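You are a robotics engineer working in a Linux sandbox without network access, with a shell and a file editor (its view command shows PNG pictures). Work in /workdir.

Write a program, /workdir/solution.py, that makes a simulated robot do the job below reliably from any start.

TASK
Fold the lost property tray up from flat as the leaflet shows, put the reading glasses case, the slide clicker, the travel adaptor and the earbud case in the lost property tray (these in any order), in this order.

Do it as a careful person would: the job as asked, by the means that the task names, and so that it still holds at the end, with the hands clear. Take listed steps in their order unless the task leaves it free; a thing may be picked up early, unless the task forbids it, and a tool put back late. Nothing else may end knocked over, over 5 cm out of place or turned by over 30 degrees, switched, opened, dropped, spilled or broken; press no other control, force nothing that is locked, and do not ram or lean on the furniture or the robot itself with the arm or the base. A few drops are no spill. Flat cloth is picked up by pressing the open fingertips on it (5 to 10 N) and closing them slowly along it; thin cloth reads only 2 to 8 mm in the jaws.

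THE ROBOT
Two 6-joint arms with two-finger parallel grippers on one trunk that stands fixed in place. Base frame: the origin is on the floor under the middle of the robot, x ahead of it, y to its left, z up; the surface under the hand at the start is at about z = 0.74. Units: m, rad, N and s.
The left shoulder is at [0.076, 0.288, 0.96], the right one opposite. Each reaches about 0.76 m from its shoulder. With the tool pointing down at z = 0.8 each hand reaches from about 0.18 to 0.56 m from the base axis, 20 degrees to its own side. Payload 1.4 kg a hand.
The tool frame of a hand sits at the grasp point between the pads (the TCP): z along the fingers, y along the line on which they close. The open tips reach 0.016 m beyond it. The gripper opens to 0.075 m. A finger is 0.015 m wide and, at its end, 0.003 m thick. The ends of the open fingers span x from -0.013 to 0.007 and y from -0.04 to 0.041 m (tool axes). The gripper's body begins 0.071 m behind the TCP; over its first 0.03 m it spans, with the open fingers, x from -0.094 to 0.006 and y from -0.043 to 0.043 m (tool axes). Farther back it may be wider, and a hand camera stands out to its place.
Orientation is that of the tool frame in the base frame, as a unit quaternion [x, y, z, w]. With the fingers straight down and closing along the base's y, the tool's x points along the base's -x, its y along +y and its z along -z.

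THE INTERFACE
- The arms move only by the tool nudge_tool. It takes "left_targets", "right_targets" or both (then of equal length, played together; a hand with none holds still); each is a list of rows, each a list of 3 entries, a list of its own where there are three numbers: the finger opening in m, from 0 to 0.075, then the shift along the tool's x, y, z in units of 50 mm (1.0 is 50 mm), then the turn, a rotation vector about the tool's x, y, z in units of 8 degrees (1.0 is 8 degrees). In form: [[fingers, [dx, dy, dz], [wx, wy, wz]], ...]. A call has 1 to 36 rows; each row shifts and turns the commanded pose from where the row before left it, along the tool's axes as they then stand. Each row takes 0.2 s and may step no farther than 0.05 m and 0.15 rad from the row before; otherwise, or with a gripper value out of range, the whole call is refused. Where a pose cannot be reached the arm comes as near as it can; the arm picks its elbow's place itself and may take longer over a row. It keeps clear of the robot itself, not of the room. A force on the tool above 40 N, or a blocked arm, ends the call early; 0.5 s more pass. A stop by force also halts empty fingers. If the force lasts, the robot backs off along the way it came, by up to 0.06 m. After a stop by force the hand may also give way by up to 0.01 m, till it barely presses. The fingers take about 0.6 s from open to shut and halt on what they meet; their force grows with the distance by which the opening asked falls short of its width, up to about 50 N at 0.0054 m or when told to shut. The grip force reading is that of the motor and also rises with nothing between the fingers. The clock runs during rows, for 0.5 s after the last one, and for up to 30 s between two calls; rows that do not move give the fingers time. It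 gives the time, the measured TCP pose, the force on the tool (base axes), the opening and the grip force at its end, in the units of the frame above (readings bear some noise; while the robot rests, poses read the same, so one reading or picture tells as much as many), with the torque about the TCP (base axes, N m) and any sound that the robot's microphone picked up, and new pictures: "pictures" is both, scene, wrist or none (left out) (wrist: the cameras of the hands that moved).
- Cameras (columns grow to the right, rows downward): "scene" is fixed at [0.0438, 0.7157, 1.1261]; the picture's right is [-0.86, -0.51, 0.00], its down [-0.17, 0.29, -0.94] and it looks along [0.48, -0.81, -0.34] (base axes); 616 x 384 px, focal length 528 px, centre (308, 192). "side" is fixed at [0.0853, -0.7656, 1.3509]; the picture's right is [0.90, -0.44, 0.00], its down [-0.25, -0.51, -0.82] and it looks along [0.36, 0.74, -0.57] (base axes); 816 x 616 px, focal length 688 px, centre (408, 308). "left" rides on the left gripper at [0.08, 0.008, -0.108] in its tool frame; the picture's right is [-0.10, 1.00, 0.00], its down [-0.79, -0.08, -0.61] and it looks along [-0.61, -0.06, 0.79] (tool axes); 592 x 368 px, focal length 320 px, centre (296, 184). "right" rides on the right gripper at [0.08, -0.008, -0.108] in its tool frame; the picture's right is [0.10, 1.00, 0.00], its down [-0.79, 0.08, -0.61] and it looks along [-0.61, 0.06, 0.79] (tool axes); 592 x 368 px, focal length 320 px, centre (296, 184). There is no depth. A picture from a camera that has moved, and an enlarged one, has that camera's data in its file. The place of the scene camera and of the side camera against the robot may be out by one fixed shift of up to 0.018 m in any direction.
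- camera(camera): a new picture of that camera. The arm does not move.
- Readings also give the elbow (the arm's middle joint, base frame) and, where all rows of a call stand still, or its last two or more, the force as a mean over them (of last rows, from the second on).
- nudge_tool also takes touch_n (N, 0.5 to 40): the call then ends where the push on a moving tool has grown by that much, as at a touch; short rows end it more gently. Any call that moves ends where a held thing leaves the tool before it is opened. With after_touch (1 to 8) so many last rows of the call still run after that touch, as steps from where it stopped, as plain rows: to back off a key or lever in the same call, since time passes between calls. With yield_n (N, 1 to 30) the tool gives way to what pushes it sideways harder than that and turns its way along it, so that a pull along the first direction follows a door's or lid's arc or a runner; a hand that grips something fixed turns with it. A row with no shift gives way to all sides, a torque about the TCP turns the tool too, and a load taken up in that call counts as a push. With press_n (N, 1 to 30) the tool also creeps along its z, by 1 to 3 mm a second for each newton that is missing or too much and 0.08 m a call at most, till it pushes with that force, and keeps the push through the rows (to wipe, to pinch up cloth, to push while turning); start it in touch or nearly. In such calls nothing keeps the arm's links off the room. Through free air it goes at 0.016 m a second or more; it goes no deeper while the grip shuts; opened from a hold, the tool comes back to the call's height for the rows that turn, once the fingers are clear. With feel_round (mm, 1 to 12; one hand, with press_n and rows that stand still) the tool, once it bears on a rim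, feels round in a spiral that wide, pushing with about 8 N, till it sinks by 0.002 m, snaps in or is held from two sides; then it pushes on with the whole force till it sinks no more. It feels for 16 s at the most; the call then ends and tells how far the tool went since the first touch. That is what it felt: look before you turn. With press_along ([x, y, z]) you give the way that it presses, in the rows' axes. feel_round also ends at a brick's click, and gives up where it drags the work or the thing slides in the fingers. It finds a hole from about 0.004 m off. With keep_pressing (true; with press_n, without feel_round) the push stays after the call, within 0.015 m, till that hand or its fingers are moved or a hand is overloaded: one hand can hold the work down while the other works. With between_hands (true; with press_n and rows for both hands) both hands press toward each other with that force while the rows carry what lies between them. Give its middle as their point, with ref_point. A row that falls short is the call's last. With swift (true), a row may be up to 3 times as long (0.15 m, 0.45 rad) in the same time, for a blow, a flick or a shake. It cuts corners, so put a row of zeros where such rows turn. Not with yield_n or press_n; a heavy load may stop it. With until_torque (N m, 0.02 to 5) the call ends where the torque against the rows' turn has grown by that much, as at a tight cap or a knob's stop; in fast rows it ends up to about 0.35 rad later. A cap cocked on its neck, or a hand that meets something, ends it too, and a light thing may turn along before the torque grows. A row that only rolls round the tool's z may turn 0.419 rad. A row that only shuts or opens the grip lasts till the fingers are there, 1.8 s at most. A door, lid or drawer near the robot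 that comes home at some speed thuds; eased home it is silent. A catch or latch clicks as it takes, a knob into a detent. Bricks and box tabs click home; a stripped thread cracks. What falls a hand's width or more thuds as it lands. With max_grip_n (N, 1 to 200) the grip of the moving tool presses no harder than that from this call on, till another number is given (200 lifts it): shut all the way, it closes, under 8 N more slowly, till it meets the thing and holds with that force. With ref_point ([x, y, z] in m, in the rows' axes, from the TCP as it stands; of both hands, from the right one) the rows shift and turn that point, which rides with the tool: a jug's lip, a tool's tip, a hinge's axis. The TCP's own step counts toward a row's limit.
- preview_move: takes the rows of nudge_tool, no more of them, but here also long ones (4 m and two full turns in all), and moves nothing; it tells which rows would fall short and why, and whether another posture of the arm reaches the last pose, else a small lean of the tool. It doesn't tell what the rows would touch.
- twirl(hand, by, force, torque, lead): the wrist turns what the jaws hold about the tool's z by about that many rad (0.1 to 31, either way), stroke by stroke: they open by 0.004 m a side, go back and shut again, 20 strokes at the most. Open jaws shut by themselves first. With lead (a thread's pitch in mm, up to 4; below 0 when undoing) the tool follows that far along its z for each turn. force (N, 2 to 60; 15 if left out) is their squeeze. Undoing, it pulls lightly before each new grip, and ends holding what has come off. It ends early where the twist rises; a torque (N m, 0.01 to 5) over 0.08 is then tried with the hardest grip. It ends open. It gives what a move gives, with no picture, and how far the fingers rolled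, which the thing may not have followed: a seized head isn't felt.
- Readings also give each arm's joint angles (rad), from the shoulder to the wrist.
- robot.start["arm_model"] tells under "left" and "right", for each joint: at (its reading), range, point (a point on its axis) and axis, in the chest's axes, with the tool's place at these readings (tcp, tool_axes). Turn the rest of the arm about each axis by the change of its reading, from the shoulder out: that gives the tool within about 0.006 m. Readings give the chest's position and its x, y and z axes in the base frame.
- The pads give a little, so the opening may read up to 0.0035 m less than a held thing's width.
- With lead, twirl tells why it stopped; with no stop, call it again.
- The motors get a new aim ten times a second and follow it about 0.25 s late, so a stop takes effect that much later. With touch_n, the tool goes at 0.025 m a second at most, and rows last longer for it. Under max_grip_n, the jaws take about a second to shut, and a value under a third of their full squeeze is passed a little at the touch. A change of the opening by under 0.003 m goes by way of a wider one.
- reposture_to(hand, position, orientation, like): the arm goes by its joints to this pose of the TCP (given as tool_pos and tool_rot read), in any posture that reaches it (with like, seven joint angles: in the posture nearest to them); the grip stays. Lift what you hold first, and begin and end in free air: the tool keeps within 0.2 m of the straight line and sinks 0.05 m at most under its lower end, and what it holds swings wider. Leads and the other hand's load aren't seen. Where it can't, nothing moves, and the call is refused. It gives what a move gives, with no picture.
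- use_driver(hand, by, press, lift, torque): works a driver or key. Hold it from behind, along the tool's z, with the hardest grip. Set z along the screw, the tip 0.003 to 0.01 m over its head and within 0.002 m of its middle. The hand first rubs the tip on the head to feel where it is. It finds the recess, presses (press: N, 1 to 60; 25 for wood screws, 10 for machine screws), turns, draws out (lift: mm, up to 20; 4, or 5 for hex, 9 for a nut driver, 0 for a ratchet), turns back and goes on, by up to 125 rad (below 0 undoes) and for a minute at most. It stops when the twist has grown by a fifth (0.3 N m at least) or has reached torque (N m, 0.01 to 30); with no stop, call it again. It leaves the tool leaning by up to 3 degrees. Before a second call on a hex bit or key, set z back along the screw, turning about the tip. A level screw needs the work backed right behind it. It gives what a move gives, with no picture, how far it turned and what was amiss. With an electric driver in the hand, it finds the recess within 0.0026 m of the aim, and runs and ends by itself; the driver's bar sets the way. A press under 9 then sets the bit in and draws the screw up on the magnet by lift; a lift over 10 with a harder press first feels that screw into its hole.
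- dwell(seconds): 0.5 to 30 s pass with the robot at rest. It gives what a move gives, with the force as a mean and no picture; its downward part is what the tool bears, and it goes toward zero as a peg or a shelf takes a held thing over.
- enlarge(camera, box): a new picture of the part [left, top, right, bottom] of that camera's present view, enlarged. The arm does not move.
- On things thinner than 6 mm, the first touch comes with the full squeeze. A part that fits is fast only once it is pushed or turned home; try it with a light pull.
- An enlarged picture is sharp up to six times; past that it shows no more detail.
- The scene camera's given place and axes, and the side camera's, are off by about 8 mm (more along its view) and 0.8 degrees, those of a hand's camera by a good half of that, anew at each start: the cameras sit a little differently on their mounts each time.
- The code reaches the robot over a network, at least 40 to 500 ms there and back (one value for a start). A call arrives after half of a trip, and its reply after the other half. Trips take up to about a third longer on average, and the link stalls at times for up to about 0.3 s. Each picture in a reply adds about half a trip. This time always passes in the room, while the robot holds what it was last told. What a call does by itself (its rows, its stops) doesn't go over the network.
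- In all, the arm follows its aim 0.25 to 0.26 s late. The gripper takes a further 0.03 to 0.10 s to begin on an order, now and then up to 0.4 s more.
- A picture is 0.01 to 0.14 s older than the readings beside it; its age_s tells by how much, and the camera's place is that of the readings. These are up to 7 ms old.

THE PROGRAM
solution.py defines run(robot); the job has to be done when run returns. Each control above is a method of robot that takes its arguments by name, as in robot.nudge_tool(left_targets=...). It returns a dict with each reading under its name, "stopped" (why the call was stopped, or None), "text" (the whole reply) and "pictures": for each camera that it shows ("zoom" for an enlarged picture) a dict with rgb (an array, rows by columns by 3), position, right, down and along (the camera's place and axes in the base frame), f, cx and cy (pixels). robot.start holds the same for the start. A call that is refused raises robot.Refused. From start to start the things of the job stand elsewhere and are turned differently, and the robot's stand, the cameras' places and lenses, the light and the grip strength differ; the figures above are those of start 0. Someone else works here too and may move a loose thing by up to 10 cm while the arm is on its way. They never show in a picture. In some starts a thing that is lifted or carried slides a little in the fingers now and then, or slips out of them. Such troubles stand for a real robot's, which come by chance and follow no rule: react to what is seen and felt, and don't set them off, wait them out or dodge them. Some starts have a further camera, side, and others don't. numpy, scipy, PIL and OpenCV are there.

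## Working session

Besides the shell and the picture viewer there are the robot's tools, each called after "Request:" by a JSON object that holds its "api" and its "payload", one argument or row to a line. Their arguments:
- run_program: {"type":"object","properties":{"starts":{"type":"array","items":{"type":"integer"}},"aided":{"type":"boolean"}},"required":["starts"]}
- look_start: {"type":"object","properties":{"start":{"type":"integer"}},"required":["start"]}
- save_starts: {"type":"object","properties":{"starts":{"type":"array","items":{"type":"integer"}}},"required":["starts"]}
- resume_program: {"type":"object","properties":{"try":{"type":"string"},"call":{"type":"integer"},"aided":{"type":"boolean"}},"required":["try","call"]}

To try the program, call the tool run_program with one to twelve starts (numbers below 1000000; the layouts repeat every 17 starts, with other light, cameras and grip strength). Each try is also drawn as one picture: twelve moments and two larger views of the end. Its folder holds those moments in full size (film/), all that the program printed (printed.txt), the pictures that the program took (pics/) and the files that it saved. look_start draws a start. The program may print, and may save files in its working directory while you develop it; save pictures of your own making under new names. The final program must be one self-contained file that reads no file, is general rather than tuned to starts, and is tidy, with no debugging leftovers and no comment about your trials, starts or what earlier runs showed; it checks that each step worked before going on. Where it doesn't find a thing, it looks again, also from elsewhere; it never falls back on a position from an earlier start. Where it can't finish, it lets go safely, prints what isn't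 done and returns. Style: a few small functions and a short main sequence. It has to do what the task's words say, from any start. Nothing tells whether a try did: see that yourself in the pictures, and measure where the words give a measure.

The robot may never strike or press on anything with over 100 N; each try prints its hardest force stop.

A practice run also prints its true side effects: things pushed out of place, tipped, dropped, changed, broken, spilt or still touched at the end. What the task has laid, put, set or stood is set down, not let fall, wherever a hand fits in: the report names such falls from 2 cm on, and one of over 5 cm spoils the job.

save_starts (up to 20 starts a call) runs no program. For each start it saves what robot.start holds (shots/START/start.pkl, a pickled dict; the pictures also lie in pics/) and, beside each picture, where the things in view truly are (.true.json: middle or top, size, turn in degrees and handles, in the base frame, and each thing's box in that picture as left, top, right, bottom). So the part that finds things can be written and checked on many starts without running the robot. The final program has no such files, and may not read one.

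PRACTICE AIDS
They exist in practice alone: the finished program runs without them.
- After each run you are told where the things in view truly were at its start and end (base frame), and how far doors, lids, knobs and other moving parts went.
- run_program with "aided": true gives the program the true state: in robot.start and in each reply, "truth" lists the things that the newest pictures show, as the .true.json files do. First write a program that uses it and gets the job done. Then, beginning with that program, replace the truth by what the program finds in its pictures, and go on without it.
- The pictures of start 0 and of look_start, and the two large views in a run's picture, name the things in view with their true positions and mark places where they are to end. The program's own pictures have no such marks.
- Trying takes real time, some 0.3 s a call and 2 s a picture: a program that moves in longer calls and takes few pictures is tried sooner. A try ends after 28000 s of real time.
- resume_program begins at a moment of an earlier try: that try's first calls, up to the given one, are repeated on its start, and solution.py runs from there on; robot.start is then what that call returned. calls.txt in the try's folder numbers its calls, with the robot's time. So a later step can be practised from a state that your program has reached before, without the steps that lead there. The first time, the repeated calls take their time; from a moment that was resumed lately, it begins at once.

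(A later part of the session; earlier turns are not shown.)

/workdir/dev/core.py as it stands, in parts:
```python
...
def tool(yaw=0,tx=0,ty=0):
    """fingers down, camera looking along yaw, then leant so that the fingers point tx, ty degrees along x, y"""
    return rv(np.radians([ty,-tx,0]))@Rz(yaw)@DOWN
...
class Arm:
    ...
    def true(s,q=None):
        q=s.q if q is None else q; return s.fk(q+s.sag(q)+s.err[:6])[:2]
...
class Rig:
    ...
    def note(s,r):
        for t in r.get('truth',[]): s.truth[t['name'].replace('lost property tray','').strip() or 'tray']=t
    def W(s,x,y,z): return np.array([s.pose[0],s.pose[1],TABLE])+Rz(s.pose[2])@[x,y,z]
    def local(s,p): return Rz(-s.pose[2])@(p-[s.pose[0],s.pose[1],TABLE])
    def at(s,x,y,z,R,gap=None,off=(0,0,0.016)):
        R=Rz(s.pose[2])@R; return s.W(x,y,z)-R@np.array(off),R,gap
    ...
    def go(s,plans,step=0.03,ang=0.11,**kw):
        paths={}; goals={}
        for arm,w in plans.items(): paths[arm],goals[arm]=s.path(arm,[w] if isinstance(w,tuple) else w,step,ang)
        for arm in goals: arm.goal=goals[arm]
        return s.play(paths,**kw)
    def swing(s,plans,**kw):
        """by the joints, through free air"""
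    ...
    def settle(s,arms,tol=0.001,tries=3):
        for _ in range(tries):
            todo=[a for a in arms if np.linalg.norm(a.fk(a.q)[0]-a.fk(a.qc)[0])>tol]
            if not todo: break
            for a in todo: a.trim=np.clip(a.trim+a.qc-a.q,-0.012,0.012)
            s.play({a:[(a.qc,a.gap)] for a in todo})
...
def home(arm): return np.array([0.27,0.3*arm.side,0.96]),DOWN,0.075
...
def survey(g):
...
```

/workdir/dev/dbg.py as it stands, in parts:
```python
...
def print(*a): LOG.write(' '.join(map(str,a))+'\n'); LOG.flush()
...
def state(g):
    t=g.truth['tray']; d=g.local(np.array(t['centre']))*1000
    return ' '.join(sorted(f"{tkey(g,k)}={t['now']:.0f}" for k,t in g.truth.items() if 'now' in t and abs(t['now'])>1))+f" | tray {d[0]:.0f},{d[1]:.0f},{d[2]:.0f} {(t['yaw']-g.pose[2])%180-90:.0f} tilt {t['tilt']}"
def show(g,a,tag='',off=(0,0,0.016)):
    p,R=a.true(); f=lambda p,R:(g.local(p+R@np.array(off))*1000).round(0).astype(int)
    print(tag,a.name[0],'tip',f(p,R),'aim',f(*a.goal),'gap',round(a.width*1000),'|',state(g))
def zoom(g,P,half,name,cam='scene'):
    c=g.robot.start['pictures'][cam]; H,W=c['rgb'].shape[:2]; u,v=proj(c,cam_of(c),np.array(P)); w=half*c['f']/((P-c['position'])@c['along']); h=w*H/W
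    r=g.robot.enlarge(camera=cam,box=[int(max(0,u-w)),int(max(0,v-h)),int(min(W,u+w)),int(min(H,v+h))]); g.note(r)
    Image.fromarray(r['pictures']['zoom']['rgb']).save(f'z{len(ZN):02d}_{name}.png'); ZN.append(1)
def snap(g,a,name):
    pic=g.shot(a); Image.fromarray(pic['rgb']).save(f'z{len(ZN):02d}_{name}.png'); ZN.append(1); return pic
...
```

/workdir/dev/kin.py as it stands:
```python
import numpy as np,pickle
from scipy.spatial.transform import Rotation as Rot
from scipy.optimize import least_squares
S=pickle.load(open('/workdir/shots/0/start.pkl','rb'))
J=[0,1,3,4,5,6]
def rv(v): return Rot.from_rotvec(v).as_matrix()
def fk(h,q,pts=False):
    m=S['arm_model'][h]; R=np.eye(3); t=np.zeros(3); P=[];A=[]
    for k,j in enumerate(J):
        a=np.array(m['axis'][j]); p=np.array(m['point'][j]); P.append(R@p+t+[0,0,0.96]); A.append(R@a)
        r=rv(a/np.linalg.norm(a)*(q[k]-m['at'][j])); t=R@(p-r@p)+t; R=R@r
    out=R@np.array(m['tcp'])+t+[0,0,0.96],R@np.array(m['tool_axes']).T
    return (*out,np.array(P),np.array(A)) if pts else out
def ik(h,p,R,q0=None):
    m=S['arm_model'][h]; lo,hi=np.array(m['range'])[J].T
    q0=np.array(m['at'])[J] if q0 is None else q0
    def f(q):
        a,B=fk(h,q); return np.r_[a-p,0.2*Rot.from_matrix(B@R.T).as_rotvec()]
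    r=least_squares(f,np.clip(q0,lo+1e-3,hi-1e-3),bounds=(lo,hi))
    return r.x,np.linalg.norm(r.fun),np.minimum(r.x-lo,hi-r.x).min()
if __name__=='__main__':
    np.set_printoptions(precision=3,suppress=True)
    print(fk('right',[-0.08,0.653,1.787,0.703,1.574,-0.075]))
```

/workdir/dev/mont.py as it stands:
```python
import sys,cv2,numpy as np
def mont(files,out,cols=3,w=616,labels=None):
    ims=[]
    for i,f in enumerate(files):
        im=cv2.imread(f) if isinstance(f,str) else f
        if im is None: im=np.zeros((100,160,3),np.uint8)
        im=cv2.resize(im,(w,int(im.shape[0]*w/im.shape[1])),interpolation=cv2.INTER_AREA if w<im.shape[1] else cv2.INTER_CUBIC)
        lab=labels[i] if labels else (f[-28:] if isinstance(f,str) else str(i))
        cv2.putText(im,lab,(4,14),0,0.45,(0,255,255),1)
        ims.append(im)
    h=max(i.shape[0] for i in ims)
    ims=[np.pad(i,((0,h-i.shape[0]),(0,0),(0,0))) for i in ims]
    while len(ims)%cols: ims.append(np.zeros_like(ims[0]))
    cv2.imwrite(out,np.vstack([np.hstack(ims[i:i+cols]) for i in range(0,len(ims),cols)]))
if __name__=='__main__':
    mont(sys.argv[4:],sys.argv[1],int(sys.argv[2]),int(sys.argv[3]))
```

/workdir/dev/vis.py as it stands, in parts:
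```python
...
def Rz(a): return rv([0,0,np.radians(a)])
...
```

```bash
cd /workdir && cat dev/vis.py dev/dbg.py dev/b.sh dev/l.sh dev/e6.py
```

```text
import numpy as np, cv2
from scipy.spatial.transform import Rotation as Rot
from scipy.ndimage import map_coordinates
def rv(v): return Rot.from_rotvec(v).as_matrix()
def Rz(a): return rv([0,0,np.radians(a)])
TABLE=0.74; HALF=0.0015
def tray_panels():
    """name: (parent, hinge point, hinge axis, outline); flat blank, x across, y along, in m"""
    P={'floor':(None,(0,0),(0,0,1),[(76.5,-123.3),(76.5,123.3),(-76.5,123.3),(-76.5,-123.3)])}
    for a in(1,-1):
        P['wall',a]=('floor',(76.5*a,0),(0,-a,0),[(76.5*a,-120),(129.3*a,-120),(129.3*a,120),(76.5*a,120)])
        P['outer',a]=('floor',(0,123.3*a),(a,0,0),[(77.5,123.3*a),(77.5,176.3*a),(-77.5,176.3*a),(-77.5,123.3*a)])
        P['top',a]=(('outer',a),(0,176.3*a),(a,0,0),[(73.5,176.3*a),(73.3,183*a),(-73.3,183*a),(-73.5,176.3*a)])
        P['inner',a]=(('top',a),(0,183*a),(a,0,0),[(x,y*a) for x,y in[(73.3,183),(70.2,233),(55,233),(54,236),(28,236),(27,233),(-27,233),(-28,236),(-54,236),(-55,233),(-70.2,233),(-73.3,183)]])
        for b in(1,-1):
            P['ear',a,b]=(('wall',a),(0,119.9*b),(b,0,0),[(x*a,y*b) for x,y in[(79.5,120),(127.5,120),(123.7,167),(111,191.3),(82.8,191.3),(79.5,188)]])
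    out={}
    for k,(par,h,ax,poly) in P.items():
        poly=np.array(poly)/1000
        if cv2.contourArea(poly.astype(np.float32),True)<0: poly=poly[::-1]
        out[k]=(par,np.array([h[0]/1000,h[1]/1000,0]),np.array(ax,float),np.c_[poly,np.zeros(len(poly))])
    return out
PANELS=tray_panels(); NAMES=list(PANELS)
def edge_samples(step=0.005):
    S=[]
    for i,k in enumerate(NAMES):
        poly=PANELS[k][3]; loops=[poly]
        if k=='floor':
            for a in(1,-1):
                for b in(1,-1):
                    q=np.array([(24.5*a,114.3*b,0),(56*a,114.3*b,0),(56*a,118.8*b,0),(24.5*a,118.8*b,0)])/1000
                    loops.append(q if a*b<0 else q[::-1])
        for lp in loops[:1]:
            for p,q in zip(lp,np.roll(lp,-1,0)):
                L=np.linalg.norm(q-p); n=int(L/step); t=(q-p)/L
                for s in(np.arange(n)+.5)/max(n,1): S.append([i,*(p+s*(q-p)),*t,t[1],-t[0],0])
    S=np.array(S); return S[:,0].astype(int),S[:,1:4],S[:,4:7],S[:,7:10]
SI,SP,ST,SN=edge_samples()
def frames(pose,ang):
    F={'floor':(Rz(pose[2]),np.array([pose[0],pose[1],TABLE+HALF]))}
    for k in NAMES[1:]:
        par,h,ax,_=PANELS[k]; R,t=F[par]; r=rv(ax*np.radians(ang.get(k,0)))
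        F[k]=(R@r,t+R@(h-r@h))
    return np.array([F[k][0] for k in NAMES]),np.array([F[k][1] for k in NAMES])
def cam_of(pic): return np.array(pic['position']),np.array([pic['right'],pic['down'],pic['along']]).T
def proj(pic,cam,P):
    d=(P-cam[0])@cam[1]; z=np.maximum(d[...,2:],0.01)
    return d[...,:2]/z*pic['f']+[pic['cx']-.5,pic['cy']-.5]
def classify(rgb):
    im=cv2.GaussianBlur(rgb.astype(np.float32),(0,0),0.7)+3; L=np.log(im)
    rg=L[...,0]-L[...,1]; gb=L[...,1]-L[...,2]; v=im.max(2)
    w=(v>90)&(rg+gb<0.42)&(rg+gb>0.05)
    w0=(np.median(rg[w]),np.median(gb[w])) if w.sum()>2000 else (0.05,0.2)
    rg=rg-w0[0]; gb=gb-w0[1]
    card=(rg>0.08)&(rg<0.32)&(rg+gb>0.2)&(gb>0.08)&(v>42)
    table=(np.abs(rg)<0.09)&(np.abs(rg+gb)<=0.2)&(v>62)
    return card,table,np.log(rgb.astype(np.float32).sum(2)+30)
def cover(pic,cam,Rs,ts,sc=1):
    H,W=pic['rgb'].shape[:2]; m=np.zeros((H,W),np.uint8)
    for k,R,t in zip(NAMES,Rs,ts):
        for s in(-HALF,0,HALF):
            cv2.fillPoly(m,[np.clip(proj(pic,cam,(PANELS[k][3]+[0,0,s])@R.T+t)*16,-3e5,3e5).round().astype(np.int32)],1,shift=4)
    return m
def points(Rs,ts,idx,side): return np.einsum('nij,nj->ni',Rs[SI[idx]],SP[idx]+side[:,None]*[0,0,HALF])+ts[SI[idx]]
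def match(pic,cam,Rs,ts,reach):
    """silhouette samples of the model and where the picture has them"""
    if 'cls' not in pic: pic['cls']=classify(pic['rgb'])
    card,table,lum=pic['cls']; H,W=card.shape; idx=np.arange(len(SI)); one=np.ones(len(SI))
    a,b=proj(pic,cam,points(Rs,ts,idx,one)),proj(pic,cam,points(Rs,ts,idx,-one))
    P=points(Rs,ts,idx,0*one); m=proj(pic,cam,P)
    t=proj(pic,cam,P+0.002*np.einsum('nij,nj->ni',Rs[SI],ST))-m; o=proj(pic,cam,P+0.002*np.einsum('nij,nj->ni',Rs[SI],SN))-m
    n=np.c_[t[:,1],-t[:,0]]/(np.linalg.norm(t,axis=1)[:,None]+1e-9); n*=np.sign((n*o).sum(1))[:,None]
    side=np.sign(((a-b)*n).sum(1)); uv=np.where(side[:,None]>0,a,b)
    ok=(uv>2).all(1)&(uv[:,0]<W-3)&(uv[:,1]<H-3)&(((P-cam[0])@cam[1])[:,2]>0.04)
    cov=cover(pic,cam,Rs,ts)
    for d in(2.5,5): ok&=map_coordinates(cov,(uv+d*n).T[::-1],order=0)==0
    idx,uv,n,side=idx[ok],uv[ok],n[ok],side[ok]
    w=max(3,reach//3); s=np.arange(-reach-w-3,reach+w+3); g=(uv[:,None]+s[None,:,None]*n[:,None]).transpose(2,0,1)[::-1]
    C,T=[np.cumsum(map_coordinates(x.astype(np.float32),g,order=0),1) for x in(card,table)]
    j=np.arange(w+3,len(s)-w-3)
    inn=(C[:,j-2]-C[:,j-2-w])/w; out=(T[:,j+w]-T[:,j])/w
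    sc=np.minimum(inn,out)+0.2*(inn+out)-0.25*(T[:,j]-T[:,j-2])/2-0.15*np.abs(s[j])/reach
    best=sc.argmax(1); r=np.arange(len(idx)); good=np.minimum(inn,out)[r,best]>0.6
    fine=s[j[best]][:,None]+np.arange(-3,3.6,0.5)
    Lp=map_coordinates(lum,(uv[:,None]+fine[...,None]*n[:,None]).transpose(2,0,1)[::-1],order=1,mode='nearest')
    gr=np.maximum(np.diff(Lp,axis=1),0)**3+1e-12; d=(gr*(fine[:,1:]-0.25)).sum(1)/gr.sum(1)
    return idx[good],side[good],(uv+d[:,None]*n)[good],n[good],len(idx)
def fit(pics,model,x0,sigma,reaches=(40,25,12,6,4),mean=None,extra=lambda x:np.zeros(0)):
    """model(x) -> (Rs, ts, cams)"""
    x=np.array(x0,float); mean=x.copy() if mean is None else mean; sigma=np.array(sigma,float)
    for reach in reaches:
        Rs,ts,cams=model(x); M=[match(p,c,Rs,ts,reach) for p,c in zip(pics,cams)]
        def res(x):
            Rs,ts,cams=model(x)
            return np.concatenate([((proj(p,c,points(Rs,ts,m[0],m[1]))-m[2])*m[3]).sum(1) for p,c,m in zip(pics,cams,M)])
        r=res(x); Jm=np.array([(res(x+0.01*sigma*e)-r)/0.01 for e in np.eye(len(x))]).T
        re=extra(x); Je=np.array([(extra(x+0.01*sigma*e)-re)/0.01 for e in np.eye(len(x))]).T
        d=np.zeros(len(x)); k=max(0.8,reach/6)
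        for it in range(8):
            e=r+Jm@d; w=1/(1+(e/(k*(3 if it<2 else 1)))**2)/(2*k)**2
            A=Jm.T@(w[:,None]*Jm)+Je.T@Je+np.eye(len(x)); d=-np.linalg.solve(A,Jm.T@(w*r)+Je.T@re+(x-mean)/sigma)
        x=x+d*sigma
    e=res(x); return x,dict(n=len(e),inl=int((np.abs(e)<1.5).sum()),tot=sum(m[4] for m in M),rms=float(np.median(np.abs(e))) if len(e) else 9,sd=np.sqrt(np.diag(np.linalg.inv(A)))*sigma,M=M,A=A)
def draw(pic,cam,Rs,ts,M=None):
    im=np.clip(pic['rgb'][...,::-1]*1.3,0,255).astype(np.uint8).copy()
    for k,R,t in zip(NAMES,Rs,ts):
        cv2.polylines(im,[np.clip(proj(pic,cam,PANELS[k][3]@R.T+t)*16,-3e5,3e5).round().astype(np.int32)],True,(0,255,0),1,cv2.LINE_AA,shift=4)
    if M is not None:
        for p in M[2]: cv2.circle(im,tuple(p.round().astype(int)),1,(0,0,255),-1)
    return im
import pickle
from PIL import Image
np.set_printoptions(precision=4,suppress=True,linewidth=200)
LOG=open('log.txt','w')
def print(*a): LOG.write(' '.join(map(str,a))+'\n'); LOG.flush()
def tkey(g,k):
    flip=(g.truth['tray']['yaw']-g.pose[2])%360>180; w=k.split()
    a={'back':'N','front':'F'} if not flip else {'back':'F','front':'N'}; b={'right':'L','left':'R'} if not flip else {'right':'R','left':'L'}
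    if w[-1]=='ear': return 'e'+a[w[1]]+b[w[0]]
    if len(w)==2: return a[w[0]]
    return {'outer':'o','wall':'t','inner':'i'}[w[1]]+b[w[0]]
def state(g):
    t=g.truth['tray']; d=g.local(np.array(t['centre']))*1000
    return ' '.join(sorted(f"{tkey(g,k)}={t['now']:.0f}" for k,t in g.truth.items() if 'now' in t and abs(t['now'])>1))+f" | tray {d[0]:.0f},{d[1]:.0f},{d[2]:.0f} {(t['yaw']-g.pose[2])%180-90:.0f} tilt {t['tilt']}"
def show(g,a,tag='',off=(0,0,0.016)):
    p,R=a.true(); f=lambda p,R:(g.local(p+R@np.array(off))*1000).round(0).astype(int)
    print(tag,a.name[0],'tip',f(p,R),'aim',f(*a.goal),'gap',round(a.width*1000),'|',state(g))
def zoom(g,P,half,name,cam='scene'):
    c=g.robot.start['pictures'][cam]; H,W=c['rgb'].shape[:2]; u,v=proj(c,cam_of(c),np.array(P)); w=half*c['f']/((P-c['position'])@c['along']); h=w*H/W
    r=g.robot.enlarge(camera=cam,box=[int(max(0,u-w)),int(max(0,v-h)),int(min(W,u+w)),int(min(H,v+h))]); g.note(r)
    Image.fromarray(r['pictures']['zoom']['rgb']).save(f'z{len(ZN):02d}_{name}.png'); ZN.append(1)
def snap(g,a,name):
    pic=g.shot(a); Image.fromarray(pic['rgb']).save(f'z{len(ZN):02d}_{name}.png'); ZN.append(1); return pic
ZN=[]
def keep(pic): return {k:(v.name if k=='arm' else v) for k,v in pic.items() if k!='cls'}
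#!/bin/bash
cd /workdir; cat dev/vis.py dev/core.py dev/dbg.py dev/$1.py > solution.py; shift
for s in "$@"; do python3 dev/dry.py $s 2>&1 | tail -12; done
#!/bin/bash
cd /workdir; R=$(ls -d runs/* | tail -1); [ -n "$3" ] && R=$(ls -d runs/*_start$3 | tail -1); echo $R; cut -c1-220 $R/log.txt; tail -5 $R/printed.txt; ls $R/z*.png >/dev/null 2>&1 && python3 dev/mont.py dev/m1.png ${1:-4} ${2:-400} $R/z*.png
def run(robot):
    g=Rig(robot); survey(g); L,A=g.arms; print(state(g))
    Y=-0.03; Z=lambda n:snap(g,A,n)
    def P(x,z,rho,gap): return g.at(x,Y,z,tool(90,-rho),gap,(0,-gap/2,0.016))
    def sh(t): p,R=A.true(); print(t,[(g.local(p+R@[0,k*A.width/2,0.016])*1000).round().astype(int).tolist() for k in(1,-1)],A.width,g.r['right_grip_force'],state(g))
    X=-0.058
    g.swing({A:P(X,0.06,-2,0.075)}); g.go({A:P(X,0.012,-2,0.075)},hold=1); g.settle([A]); sh('above')
    g.go({A:P(X,-0.012,-2,0.075)},hold=1,step=0.005); sh('down'); Z('down')
    g.go({A:P(X,-0.012,-2,0.060)},hold=2); sh('close'); Z('close')
    for rho,gap in((5,0.056),(12,0.053),(20,0.05),(30,0.046),(40,0.042)):
        g.go({A:P(X,-0.012,rho,gap)},hold=1,ang=0.03); sh(rho); Z(str(rho))
    g.go({A:P(X,-0.012,40,0.075)},hold=2); sh('open')
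    for i in range(3):
        g.note(robot.dwell(seconds=5)); print('    ',state(g))
    Z('end')
```

View /workdir/start0/pics/000_side.png

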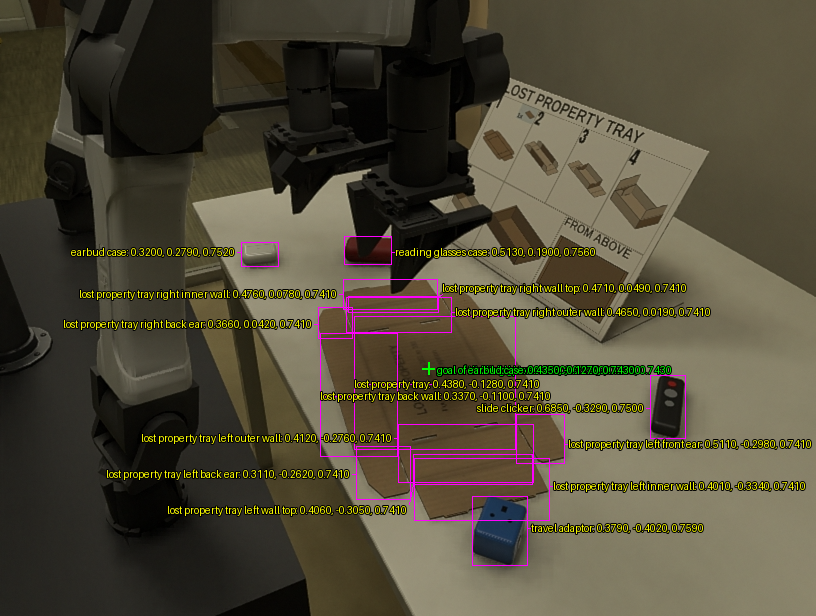

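```bash
cd /workdir && cat dev/dry.py && cat > dev/e7.py <<'EOF'
def scoop(g,A,E,d,R,L,over,name,gap=0.075,press=0.004,angs=(0,1,2,3,4.5,6,9,13,20,30)):
    """E edge point (X,Y), d inward unit dir, R tool (tray frame)"""
    E=np.array(E); d=np.array(d,float); sg=-np.sign(R[:2,1]@d); off=(0,sg*gap/2,0.016)
    P=lambda s,z:g.at(*(E+s*d),z,R,gap,off)
    g.go({A:P(-0.008,0.04)}); g.go({A:P(-0.008,0.01)},hold=1); g.settle([A]); show(g,A,name+' above',off)
    g.go({A:P(-0.008,-press)},step=0.005,hold=1); show(g,A,' down',off)
    g.go({A:P(over,-press)},step=0.005,hold=1); show(g,A,' push',off); snap(g,A,name+'push')
    for a in np.radians(angs):
        g.go({A:P(L-(L-over)*np.cos(a),L*np.sin(a))},step=0.004); show(g,A,f' {np.degrees(a):.0f}',off)
    snap(g,A,name+'end')
    g.go({A:P(-0.02,0.06)}); show(g,A,' off',off)
def run(robot):
    g=Rig(robot); survey(g); L,R=g.arms; print(state(g))
    for A,B,b,lean in((L,R,1,10),(R,L,-1,30)):
        H=lambda z:g.at(0,-0.03*b,z,tool(0,0,10*b),0)
        g.swing({B:H(0.08),A:g.at(0,0.24*b,0.08,tool(0,0,-lean*b),0.075)}); g.go({B:H(-0.025)},step=0.01)
        scoop(g,A,(0,0.233*b),(0,-b),tool(0,0,-lean*b),0.11,0.02,f'end{b}')
        g.go({B:H(0.08)}); g.swing({a:home(a) for a in g.arms})
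EOF
dev/b.sh e7 16
```

```text
"""kinematic dry run of solution.py: python3 dev/dry.py START"""
import sys,json,glob,pickle,os; sys.path.insert(0,'/workdir/dev')
from kin import *
class Fake:
    class Refused(Exception): pass
    def __init__(s,n):
        s.start=pickle.load(open(f'/workdir/shots/{n}/start.pkl','rb')); T={}
        for f in glob.glob(f'/workdir/shots/{n}/pics/*.true.json'):
            for t in json.load(open(f))['things']: T[t['name']]=t
        s.start['truth']=list(T.values()); s.r=dict(s.start); s.n=0
        s.P={h:(np.array(s.r[h+'_tool_pos']),Rot.from_quat(s.r[h+'_tool_rot']).as_matrix()) for h in('left','right')}
        s.q={h:np.array(s.r[h+'_joint angles'])[J] for h in s.P}
    def nudge_tool(s,**kw):
        s.n+=1; bad=[]; n=max(len(kw.get(h+'_targets',[])) for h in s.P); dmin=9
        for i in range(n):
            for h in s.P:
                if h+'_targets' not in kw: continue
                g,d,w=kw[h+'_targets'][i]; p,R=s.P[h]
                p=p+R@np.array(d)*0.05; R=R@rv(np.array(w)*np.radians(8)); s.P[h]=p,R
                if np.any(d) or np.any(w):
                    s.q[h],e,m=ik(h,p,R,s.q[h])
                    if e>1e-3 or m<0.03: bad.append((h,i,round(e,3),round(m,2),s.q[h].round(2).tolist()))
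                s.r[h+'_tool_pos']=list(p); s.r[h+'_tool_rot']=list(Rot.from_matrix(R).as_quat()); s.r[h+'_finger_gap']=g
                s.r[h+'_joint angles']=list(np.insert(s.q[h],2,0))
            A=[]
            for h in s.P:
                p,R,P,_=fk(h,s.q[h],True)
                loc=np.array([[0,0,0],[-0.02,0,-0.07],[-0.07,0,-0.07],[-0.044,0,-0.11],[-0.044,0,-0.16],[0.08,0,-0.108]])
                A.append((np.vstack([p+loc@R.T,P[3],P[4]]),np.array([0.01,0.045,0.045,0.035,0.04,0.02,0.05,0.05])))
            D=np.linalg.norm(A[0][0][:,None]-A[1][0][None],axis=2)-A[0][1][:,None]-A[1][1][None]; dmin=min(dmin,D.min())
        if bad: print('call',s.n,'REACH',bad[0],len(bad))
        if dmin<0.05: print('call',s.n,'CLOSE',round(dmin,3))
        s.r['text']=''; return dict(s.r,pictures={k:dict(v) for k,v in s.start['pictures'].items()})
    def __getattr__(s,k):
        def f(**kw):
            s.n+=1; r=dict(s.r); r['pictures']=dict(s.start['pictures'],zoom=s.start['pictures']['scene']); r['text']=''; return r
        return f
src=open('/workdir/solution.py').read(); os.makedirs('/tmp/dry',exist_ok=True); os.chdir('/tmp/dry')
G={}; exec(src,G); G['calibrate']=lambda g,p:None; G['run'](Fake(int(sys.argv[1]))); print('dry done')
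dry done
```

Request:
{"api": "run_program", "payload": {
  "starts": [16],
  "aided": true
}}

```text
start 16: the program ran to its end; ended at 84 s after 59 calls; force stops 0; side effects: none; picture: runs/013_start16/film.png
truly, at the start (base frame, m): lost property tray middle [0.332, 0.038, 0.741], turned -92.0 degrees; reading glasses case middle [0.373, 0.377, 0.756], turned 9.0 degrees; lost property tray inside top [0.336, 0.038, 0.743], turned -92.0 degrees; slide clicker middle [0.569, -0.261, 0.75], turned 104.0 degrees; travel adaptor middle [0.297, -0.318, 0.759], turned 51.0 degrees; earbud case middle [0.242, 0.392, 0.752], turned -98.0 degrees; lost property tray left outer wall middle [0.338, 0.188, 0.741], turned to 0.0 degrees (shut 90.0, open 0.0); lost property tray left wall top middle [0.339, 0.218, 0.741], turned to 0.0 degrees (shut 90.0, open 0.0); lost property tray left inner wall middle [0.34, 0.247, 0.741], turned to 0.0 degrees (shut 90.0, open 0.0); lost property tray left back ear middle [0.44, 0.188, 0.741], turned to 0.0 degrees (shut 90.0, open 0.0); lost property tray left front ear middle [0.236, 0.196, 0.741], turned to 0.0 degrees (shut 90.0, open 0.0); lost property tray right front ear middle [0.224, -0.112, 0.741], turned to 0.0 degrees (shut 90.0, open 0.0); lost property tray right outer wall middle [0.326, -0.112, 0.741], turned to 0.0 degrees (shut 90.0, open 0.0); lost property tray front wall middle [0.229, 0.042, 0.741], turned to 0.0 degrees (shut 90.0, open 0.0); lost property tray right wall top middle [0.325, -0.142, 0.741], turned to 0.0 degrees (shut 90.0, open 0.0); lost property tray back wall middle [0.435, 0.034, 0.741], turned to 0.0 degrees (shut 90.0, open 0.0)
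truly, at the end (base frame, m): lost property tray middle [0.332, 0.038, 0.741], turned -92.0 degrees; reading glasses case middle [0.373, 0.377, 0.756], turned 9.0 degrees; lost property tray inside top [0.336, 0.038, 0.743], turned -92.0 degrees; slide clicker middle [0.569, -0.261, 0.75], turned 104.0 degrees; travel adaptor middle [0.297, -0.318, 0.759], turned 51.0 degrees; earbud case middle [0.242, 0.392, 0.752], turned -98.0 degrees; lost property tray left inner wall middle [0.34, 0.247, 0.742], turned to 0.2 degrees (shut 90.0, open 0.0); lost property tray left wall top middle [0.339, 0.218, 0.742], turned to 0.1 degrees (shut 90.0, open 0.0); lost property tray left front ear middle [0.236, 0.197, 0.742], turned to 0.0 degrees (shut 90.0, open 0.0); lost property tray left outer wall middle [0.338, 0.188, 0.742], turned to 0.0 degrees (shut 90.0, open 0.0); lost property tray right inner wall middle [0.324, -0.171, 0.743], turned to 0.2 degrees (shut 90.0, open 0.0); lost property tray right wall top middle [0.325, -0.141, 0.742], turned to 0.4 degrees (shut 90.0, open 0.0); lost property tray left back ear middle [0.44, 0.188, 0.742], turned to 0.0 degrees (shut 90.0, open 0.0); lost property tray right front ear middle [0.224, -0.112, 0.742], turned to 0.0 degrees (shut 90.0, open 0.0); lost property tray right outer wall middle [0.326, -0.111, 0.742], turned to 0.8 degrees (shut 90.0, open 0.0); lost property tray right back ear middle [0.427, -0.12, 0.742], turned to 0.0 degrees (shut 90.0, open 0.0)
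truly, parts that move: lost property tray left outer wall turns from 90 (shut) to 0 (open) degrees: 0 at the start, 0 to 6.7 on the way, 0 at the end; lost property tray left wall top turns from 90 (shut) to 0 (open) degrees: 0 at the start, 0 to 4.6 on the way, 0.1 at the end; lost property tray left inner wall turns from 90 (shut) to 0 (open) degrees: 0 at the start, 0 to 4 on the way, 0.2 at the end; lost property tray left back ear turns from 90 (shut) to 0 (open) degrees: 0 at the start, 0 to 0 on the way, 0 at the end; lost property tray left front ear turns from 90 (shut) to 0 (open) degrees: 0 at the start, 0 to 0 on the way, 0 at the end; lost property tray right front ear turns from 90 (shut) to 0 (open) degrees: 0 at the start, 0 to 0 on the way, 0 at the end; lost property tray right outer wall turns from 90 (shut) to 0 (open) degrees: 0 at the start, 0 to 0.8 on the way, 0.8 at the end; lost property tray front wall turns from 90 (shut) to 0 (open) degrees: 0 at the start, 0 to 0 on the way, 0 at the end
```

```bash
cd /workdir && dev/l.sh 2 592
```

```text
runs/013_start16
coarse [ 0.345  0.035 -2.   ]
CAL [0.3248 0.0458 0.323 ] 1275 1631 0.15 [2, 2] [(array([-1.8, -0.5,  0. ,  4. ,  0.3,  0.8]), array([-7.7,  1.3,  5.1])), (array([ 2.6, -1.6,  0.4, -2.5,  0.9, -0.9]), array([-1.7,  1.3,  0.3]))]
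 | tray 7,-8,1 -2 tilt 0
end1 above l tip [  0 241   9] aim [  0 241  10] gap 75 |  | tray 7,-8,1 -2 tilt 0
 down l tip [  2 241   0] aim [  0 241  -4] gap 75 |  | tray 7,-8,1 -2 tilt 0
 push l tip [  1 231   0] aim [  0 213  -4] gap 75 |  | tray 7,-8,1 -2 tilt 0
 0 l tip [  1 232   1] aim [  0 213   0] gap 75 |  | tray 7,-8,1 -2 tilt 0
 1 l tip [  1 232   1] aim [  0 213   2] gap 75 |  | tray 7,-8,1 -2 tilt 0
 2 l tip [  1 232   2] aim [  0 213   4] gap 75 |  | tray 7,-8,1 -2 tilt 0
 3 l tip [  1 232   2] aim [  0 213   6] gap 75 |  | tray 7,-8,1 -2 tilt 0
 4 l tip [  1 231   5] aim [  0 213   9] gap 75 | oL=2 | tray 7,-8,1 -2 tilt 0
 6 l tip [  1 232   8] aim [  0 213  11] gap 75 | oL=3 | tray 7,-8,1 -2 tilt 0
 9 l tip [  1 231  15] aim [  0 212  17] gap 75 | iL=2 oL=4 tL=2 | tray 7,-8,1 -2 tilt 0
 13 l tip [  1 229  23] aim [  0 211  25] gap 75 | iL=4 oL=7 tL=5 | tray 7,-8,1 -2 tilt 0
 20 l tip [  0 213  35] aim [  0 208  38] gap 75 |  | tray 7,-8,1 -2 tilt 0
 30 l tip [  0 203  52] aim [  0 201  55] gap 75 |  | tray 7,-8,1 -2 tilt 0
 off l tip [  3 253  59] aim [  0 253  60] gap 75 |  | tray 7,-8,1 -2 tilt 0
end-1 above r tip [   1 -241   10] aim [   0 -241   10] gap 75 |  | tray 7,-8,1 -2 tilt 0
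 down r tip [   1 -240    1] aim [   0 -241   -4] gap 75 |  | tray 7,-8,1 -2 tilt 0
 push r tip [   1 -239    1] aim [   0 -213   -4] gap 75 |  | tray 7,-8,1 -2 tilt 0
 0 r tip [   0 -229    2] aim [   0 -213    0] gap 75 |  | tray 7,-8,1 -2 tilt 0
 1 r tip [  -1 -229    1] aim [   0 -213    2] gap 75 |  | tray 7,-8,1 -2 tilt 0
 2 r tip [  -1 -229    1] aim [   0 -213    4] gap 75 |  | tray 7,-8,1 -2 tilt 0
 3 r tip [  -1 -229    1] aim [   0 -213    6] gap 75 |  | tray 7,-8,1 -2 tilt 0
 4 r tip [  -2 -229    2] aim [   0 -213    9] gap 75 |  | tray 7,-8,1 -2 tilt 0
 6 r tip [  -2 -229    3] aim [   0 -213   11] gap 75 |  | tray 7,-8,1 -2 tilt 0
 9 r tip [  -3 -219   12] aim [   0 -212   17] gap 75 |  | tray 7,-8,1 -2 tilt 0
 13 r tip [  -1 -215   20] aim [   0 -211   25] gap 75 |  | tray 7,-8,1 -2 tilt 0
 20 r tip [   0 -210   33] aim [   0 -208   38] gap 75 |  | tray 7,-8,1 -2 tilt 0
 30 r tip [  -1 -204   51] aim [   0 -201   55] gap 75 |  | tray 7,-8,1 -2 tilt 0
 off r tip [   0 -253   54] aim [   0 -253   60] gap 75 |  | tray 7,-8,1 -2 tilt 0
```

```bash
cd /workdir && python3 -c "
import pickle,numpy as np
s=pickle.load(open('shots/16/start.pkl','rb'))
for h in('left','right'):
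  m=s['arm_model'][h]
  for k in('at','range','point','axis','tcp'): print(h,k,np.round(m[k],3).tolist())
"; grep -h "parts that move" -r runs/011_start16/*.txt runs/012_start16/*.txt | cut -c1-100; ls runs/013_start16; cat runs/011_start16/log.txt | cut -c1-150 | tail -30
```

```text
left at [0.367, 0.355, 0.0, 1.515, 1.251, 1.575, 0.364]
left range [[-2.583, 3.019], [-1.536, 2.059], [0.0, 0.0], [0.035, 3.054], [-1.536, 1.536], [0.035, 3.107], [-2.059, 2.059]]
left point [[0.06, 0.3, -0.041], [0.079, 0.293, 0.0], [0.079, 0.293, 0.0], [0.164, 0.26, 0.248], [0.399, 0.17, 0.233], [0.438, 0.155, 0.16], [0.402, 0.169, 0.123]]
left axis [[0.0, 0.0, -1.0], [0.359, 0.934, 0.0], [0.0, 0.0, 0.0], [0.359, 0.934, 0.0], [0.359, 0.934, 0.0], [0.933, -0.359, 0.02], [-0.02, 0.004, 1.0]]
left tcp [0.36, 0.169, -0.008]
right at [0.782, 0.322, 0.0, 1.452, 1.365, 1.572, 0.779]
right range [[-2.583, 3.019], [-1.536, 2.059], [0.0, 0.0], [0.035, 3.054], [-1.536, 1.536], [0.035, 3.107], [-2.059, 2.059]]
right point [[0.06, -0.3, -0.041], [0.074, -0.286, 0.0], [0.074, -0.286, 0.0], [0.133, -0.227, 0.25], [0.312, -0.049, 0.26], [0.34, -0.021, 0.186], [0.312, -0.049, 0.15]]
right axis [[0.0, 0.0, 1.0], [-0.705, 0.709, 0.0], [0.0, 0.0, 0.0], [-0.705, 0.709, 0.0], [-0.705, 0.709, 0.0], [-0.709, -0.705, -0.003], [0.003, 0.001, -1.0]]
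right tcp [0.269, -0.049, 0.019]
calls.txt
film
film.png
log.txt
pics
printed.txt
solution.py
z00_end1push.png
z01_end1end.png
z02_end-1push.png
z03_end-1end.png
above r tip [-136  -31    9] aim [-136  -30    9] gap 75 |  | tray 7,-9,1 -2 tilt 0
   in r tip [-61 -31  12] aim [-61 -30  12] gap 75 |  | tray 7,-9,1 -2 tilt 0
    0.1
down r tip [-135  -30    2] aim [-136  -30  -15] gap 75 |  | tray 7,-9,1 -2 tilt 0
   in r tip [-60 -30   6] aim [-61 -30 -12] gap 75 |  | tray 7,-9,1 -2 tilt 0
    0.1
close r tip [-130  -30    2] aim [-125  -30  -14] gap 64 |  | tray 6,-9,1 -2 tilt 0
   in r tip [-65 -30   5] aim [-61 -30 -12] gap 64 |  | tray 6,-9,1 -2 tilt 0
    0.5
5 r tip [-129  -30   10] aim [-124  -30   -6] gap 64 |  | tray 6,-9,1 -2 tilt 0
   in r tip [-66 -30   5] aim [-61 -30 -12] gap 64 |  | tray 6,-9,1 -2 tilt 0
    0.2
12 r tip [-126  -30   18] aim [-122  -30    1] gap 62 |  | tray 6,-9,1 -2 tilt 0
   in r tip [-65 -30   5] aim [-61 -30 -12] gap 62 |  | tray 6,-9,1 -2 tilt 0
    0.1
20 r tip [-122  -29   26] aim [-117  -30    9] gap 60 |  | tray 5,-9,1 -3 tilt 0
   in r tip [-66 -29   5] aim [-61 -30 -12] gap 60 |  | tray 5,-9,1 -3 tilt 0
    0.1
30 r tip [-116  -29   35] aim [-110  -30   16] gap 57 |  | tray 4,-9,1 -3 tilt 0
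   in r tip [-67 -29   6] aim [-61 -30 -12] gap 57 |  | tray 4,-9,1 -3 tilt 0
    0.0
40 r tip [-109  -28   41] aim [-102  -30   23] gap 54 |  | tray 4,-9,1 -3 tilt 0
   in r tip [-68 -29   6] aim [-61 -30 -12] gap 54 |  | tray 4,-9,1 -3 tilt 0
    0.1
open r tip [-124  -28   56] aim [-118  -30   36] gap 75 |  | tray 4,-9,1 -3 tilt 0
   in r tip [-69 -29   6] aim [-61 -30 -12] gap 75 |  | tray 4,-9,1 -3 tilt 0
    0.1
      | tray 4,-9,1 -3 tilt 0
      | tray 4,-9,1 -3 tilt 0
      | tray 4,-9,1 -3 tilt 0
```

View /workdir/dev/m1.png

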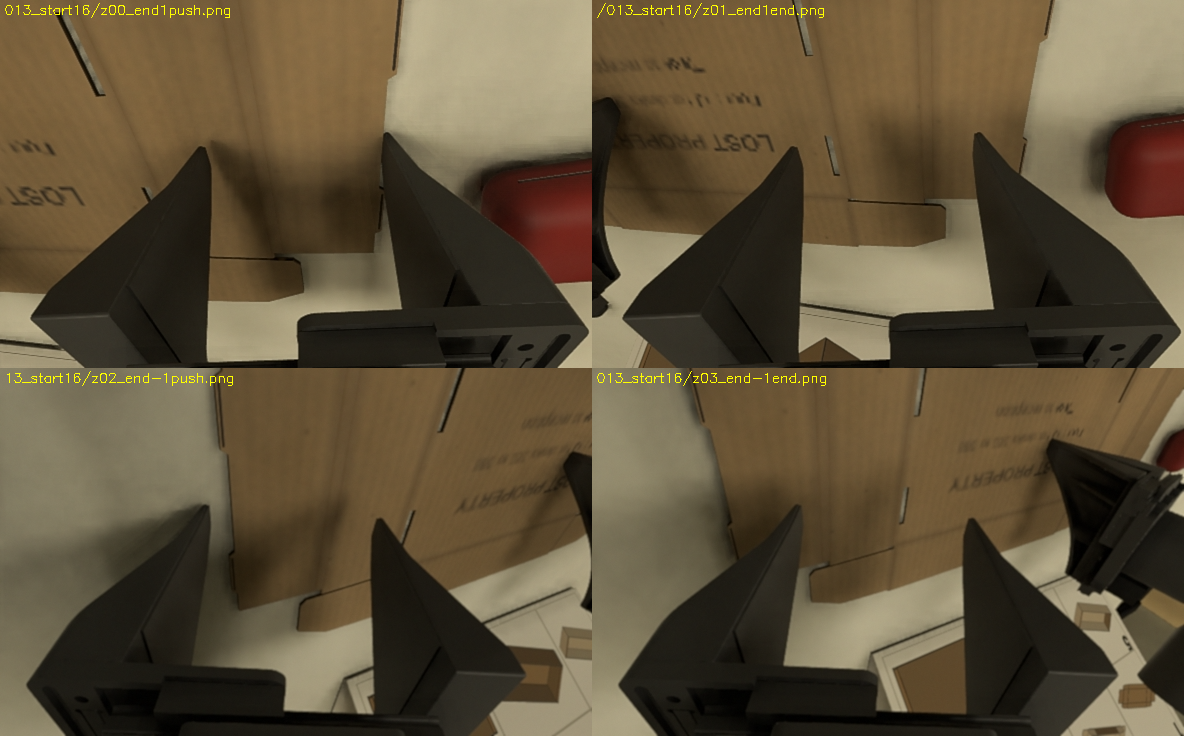

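```bash
cd /workdir && sed -i "s/={t\['now'\]:.0f}\" for k,t in g.truth.items() if 'now' in t and abs(t\['now'\])>1/={t['now']:.1f}\" for k,t in g.truth.items() if 'now' in t and abs(t['now'])>0.25/" dev/dbg.py && cat > dev/e8.py <<'EOF'
def tips(g,a):
    p,R=a.true(); return [(g.local(p+R@[0.006,k*(a.width/2+0.0015),0.016])*1000).round().astype(int).tolist() for k in(1,-1)]
def ratchet(g,A,E,yaw,L,over,name,gap=0.04,rise=0.01):
    E=np.array([*E,0]); d=Rz(yaw)@[-1,0,0]; w=gap+0.003
    def P(s,z,lead=0,up=0,lean=0,gp=gap):
        "tip +y leads by lead and is higher by up; s,z are the middle's"
        R=Rz(yaw+np.degrees(lead/w))@tool(0,-lean,np.degrees(up/w)); return g.at(*(E+s*d+[0,0,z]),R,gp,(0.006,0,0.016))
    def sh(t): print(t,tips(g,A),state(g))
    g.swing({A:P(-0.012,0.06,0.004)}); g.go({A:P(-0.01,0.01,0.004)},hold=1); g.settle([A]); sh(name+' above')
    g.go({A:P(-0.01,-0.003,0.004)},step=0.005); sh(' down')
    g.go({A:P(over,-0.001,0.004)},step=0.005); sh(' push')
    g.go({A:P(over,rise/2,0.004,rise)},step=0.003,ang=0.06); sh(' lift'); snap(g,A,name+'lift')
    g.go({A:P(over,rise/2,-0.006,rise)},step=0.003,ang=0.06); sh(' swap'); snap(g,A,name+'swap')
    g.go({A:P(over,0.02,-0.006,rise,10)},step=0.005,ang=0.06); sh(' up')
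    g.go({A:P(over,0.012,0,0,20)},step=0.005,ang=0.06); sh(' level'); snap(g,A,name+'level')
    return P
def run(robot):
    g=Rig(robot); survey(g); L,R=g.arms; print(state(g))
    for A,B,b,over in((L,R,1,0.015),(R,L,-1,0.025)):
        H=lambda z:g.at(0,-0.06*b,z,tool(0,0,15*b),0)
        g.swing({B:H(0.08)}); g.go({B:H(-0.025)},step=0.01)
        P=ratchet(g,A,(0,0.233*b),90*b,0.11,over,f'end{b}')
        for s,z in((0.03,0.025),(0.05,0.03),(0.07,0.03),(0.09,0.03),(0.105,0.03)):
            g.go({A:P(s,z,0,0,20)},step=0.005); print('  ',s,tips(g,A),state(g))
        zoom(g,g.W(0,0.12*b,0.04),0.2,'held','side' if b<0 else 'scene')
        g.go({A:P(0.0,0.04,0,0,20)},step=0.01); print('  back',state(g))
        for i in range(3): g.note(robot.dwell(seconds=5)); print('    ',state(g))
        g.go({A:P(-0.02,0.12,0,0,20),B:H(0.12)}); g.swing({a:home(a) for a in g.arms})
EOF
dev/b.sh e8 16; cd /tmp/dry; head -9 log.txt
```

```text
Traceback (most recent call last):
  File "/workdir/dev/dry.py", line 39, in <module>
    G={}; exec(src,G); G['calibrate']=lambda g,p:None; G['run'](Fake(int(sys.argv[1]))); print('dry done')
                                                       ~~~~~~~~^^^^^^^^^^^^^^^^^^^^^^^^
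  File "<string>", line 342, in run
  File "<string>", line 333, in ratchet
  File "<string>", line 198, in go
  File "<string>", line 175, in path
Unreachable: right hand cannot reach [ 0.333 -0.178  0.761]
coarse [ 0.345  0.035 -2.   ]
 | tray -13,3,1 0 tilt 0
end1 above [[-22, 241, 10], [21, 245, 10]]  | tray -13,3,1 0 tilt 0
 down [[-22, 241, -3], [21, 245, -3]]  | tray -13,3,1 0 tilt 0
 push [[-22, 216, -1], [21, 220, -1]]  | tray -13,3,1 0 tilt 0
 lift [[-21, 216, 10], [21, 220, 0]]  | tray -13,3,1 0 tilt 0
 swap [[-21, 221, 10], [21, 215, 0]]  | tray -13,3,1 0 tilt 0
 up [[-21, 221, 25], [21, 215, 15]]  | tray -13,3,1 0 tilt 0
 level [[-22, 218, 12], [21, 218, 12]]  | tray -13,3,1 0 tilt 0
```

```bash
cd /workdir && sed -i 's/for A,B,b,over in((L,R,1,0.015),(R,L,-1,0.025)):/for A,B,b,over in((L,R,1,0.018),):/' dev/e8.py && dev/b.sh e8 16
```

```text
dry done
```

Request:
{"api": "run_program", "payload": {
  "starts": [16],
  "aided": true
}}

```text
start 16: the program ran to its end; ended at 80 s after 39 calls; force stops 0; side effects: none; picture: runs/014_start16/film.png
truly, at the start (base frame, m): lost property tray middle [0.332, 0.038, 0.741], turned -92.0 degrees; reading glasses case middle [0.373, 0.377, 0.756], turned 9.0 degrees; lost property tray inside top [0.336, 0.038, 0.743], turned -92.0 degrees; slide clicker middle [0.569, -0.261, 0.75], turned 104.0 degrees; travel adaptor middle [0.297, -0.318, 0.759], turned 51.0 degrees; earbud case middle [0.242, 0.392, 0.752], turned -98.0 degrees; lost property tray left outer wall middle [0.338, 0.188, 0.741], turned to 0.0 degrees (shut 90.0, open 0.0); lost property tray left wall top middle [0.339, 0.218, 0.741], turned to 0.0 degrees (shut 90.0, open 0.0); lost property tray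 left inner wall middle [0.34, 0.247, 0.741], turned to 0.0 degrees (shut 90.0, open 0.0); lost property tray left back ear middle [0.44, 0.188, 0.741], turned to 0.0 degrees (shut 90.0, open 0.0); lost property tray left front ear middle [0.236, 0.196, 0.741], turned to 0.0 degrees (shut 90.0, open 0.0); lost property tray right front ear middle [0.224, -0.112, 0.741], turned to 0.0 degrees (shut 90.0, open 0.0); lost property tray right outer wall middle [0.326, -0.112, 0.741], turned to 0.0 degrees (shut 90.0, open 0.0); lost property tray front wall middle [0.229, 0.042, 0.741], turned to 0.0 degrees (shut 90.0, open 0.0); lost property tray right wall top middle [0.325, -0.142, 0.741], turned to 0.0 degrees (shut 90.0, open 0.0); lost property tray back wall middle [0.435, 0.034, 0.741], turned to 0.0 degrees (shut 90.0, open 0.0)
truly, at the end (base frame, m): lost property tray middle [0.332, 0.039, 0.741], turned -92.0 degrees; reading glasses case middle [0.374, 0.369, 0.756], turned 9.0 degrees; lost property tray inside top [0.336, 0.039, 0.743], turned -92.0 degrees; slide clicker middle [0.569, -0.261, 0.75], turned 104.0 degrees; travel adaptor middle [0.297, -0.318, 0.759], turned 51.0 degrees; earbud case middle [0.242, 0.392, 0.752], turned -98.0 degrees; lost property tray left inner wall middle [0.34, 0.248, 0.741], turned to 0.0 degrees (shut 90.0, open 0.0); lost property tray left wall top middle [0.339, 0.219, 0.742], turned to -0.0 degrees (shut 90.0, open 0.0); lost property tray left front ear middle [0.237, 0.197, 0.742], turned to -0.0 degrees (shut 90.0, open 0.0); lost property tray left outer wall middle [0.338, 0.189, 0.742], turned to 0.0 degrees (shut 90.0, open 0.0); lost property tray right inner wall middle [0.324, -0.17, 0.742],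 turned to -0.0 degrees (shut 90.0, open 0.0); lost property tray right wall top middle [0.325, -0.141, 0.742], turned to -0.0 degrees (shut 90.0, open 0.0); lost property tray left back ear middle [0.44, 0.189, 0.742], turned to 0.0 degrees (shut 90.0, open 0.0); lost property tray right front ear middle [0.224, -0.111, 0.742], turned to 0.0 degrees (shut 90.0, open 0.0); lost property tray right outer wall middle [0.326, -0.111, 0.742], turned to 0.0 degrees (shut 90.0, open 0.0); lost property tray right back ear middle [0.427, -0.119, 0.742], turned to 0.0 degrees (shut 90.0, open 0.0)
truly, parts that move: lost property tray left outer wall turns from 90 (shut) to 0 (open) degrees: 0 at the start, 0 to 0 on the way, 0 at the end; lost property tray left wall top turns from 90 (shut) to 0 (open) degrees: 0 at the start, 0 to 0 on the way, -0 at the end; lost property tray left inner wall turns from 90 (shut) to 0 (open) degrees: 0 at the start, 0 to 0 on the way, 0 at the end; lost property tray left back ear turns from 90 (shut) to 0 (open) degrees: 0 at the start, 0 to 0 on the way, 0 at the end; lost property tray left front ear turns from 90 (shut) to 0 (open) degrees: 0 at the start, 0 to 0 on the way, -0 at the end; lost property tray right front ear turns from 90 (shut) to 0 (open) degrees: 0 at the start, 0 to 0 on the way, 0 at the end; lost property tray right outer wall turns from 90 (shut) to 0 (open) degrees: 0 at the start, 0 to 0 on the way, 0 at the end; lost property tray front wall turns from 90 (shut) to 0 (open) degrees: 0 at the start, 0 to 0 on the way, 0 at the end
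```

```bash
cd /workdir && dev/l.sh 2 500
```

```text
runs/014_start16
coarse [ 0.345  0.035 -2.   ]
CAL [0.3248 0.0462 0.3207] 1279 1635 0.15 [2, 2] [(array([-1.8, -0.5,  0. ,  4. ,  0.3,  0.8]), array([-7.5,  1.4,  5.3])), (array([ 2.6, -1.6,  0.4, -2.5,  0.9, -0.9]), array([-1.8,  1.2,  0.3]))]
 | tray 7,-8,1 -2 tilt 0
end1 above [[-22, 241, 10], [21, 245, 10]]  | tray 7,-8,1 -2 tilt 0
 down [[-20, 240, 6], [22, 244, 6]]  | tray 7,-8,1 -2 tilt 0
 push [[-21, 219, 4], [21, 223, 4]]  | tray 7,-8,1 -2 tilt 0
 lift [[-21, 218, 12], [20, 223, 3]]  | tray 7,-8,1 -2 tilt 0
 swap [[-22, 220, 12], [19, 215, 2]]  | tray 7,-8,1 -2 tilt 0
 up [[-21, 218, 23], [20, 212, 13]]  | tray 7,-8,1 -2 tilt 0
 level [[-21, 213, 12], [22, 213, 11]]  | tray 7,-8,1 -2 tilt 0
   0.03 [[-22, 202, 24], [21, 202, 23]]  | tray 7,-7,1 -2 tilt 0
   0.05 [[-24, 182, 27], [19, 182, 26]]  | tray 7,-7,1 -2 tilt 0
   0.07 [[-25, 161, 28], [18, 162, 27]]  | tray 7,-7,1 -2 tilt 0
   0.09 [[-24, 142, 27], [19, 142, 26]]  | tray 7,-7,1 -2 tilt 0
   0.105 [[-23, 128, 26], [20, 129, 26]]  | tray 7,-7,1 -2 tilt 0
  back  | tray 7,-7,1 -2 tilt 0
      | tray 7,-7,1 -2 tilt 0
      | tray 7,-7,1 -2 tilt 0
      | tray 7,-7,1 -2 tilt 0
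```

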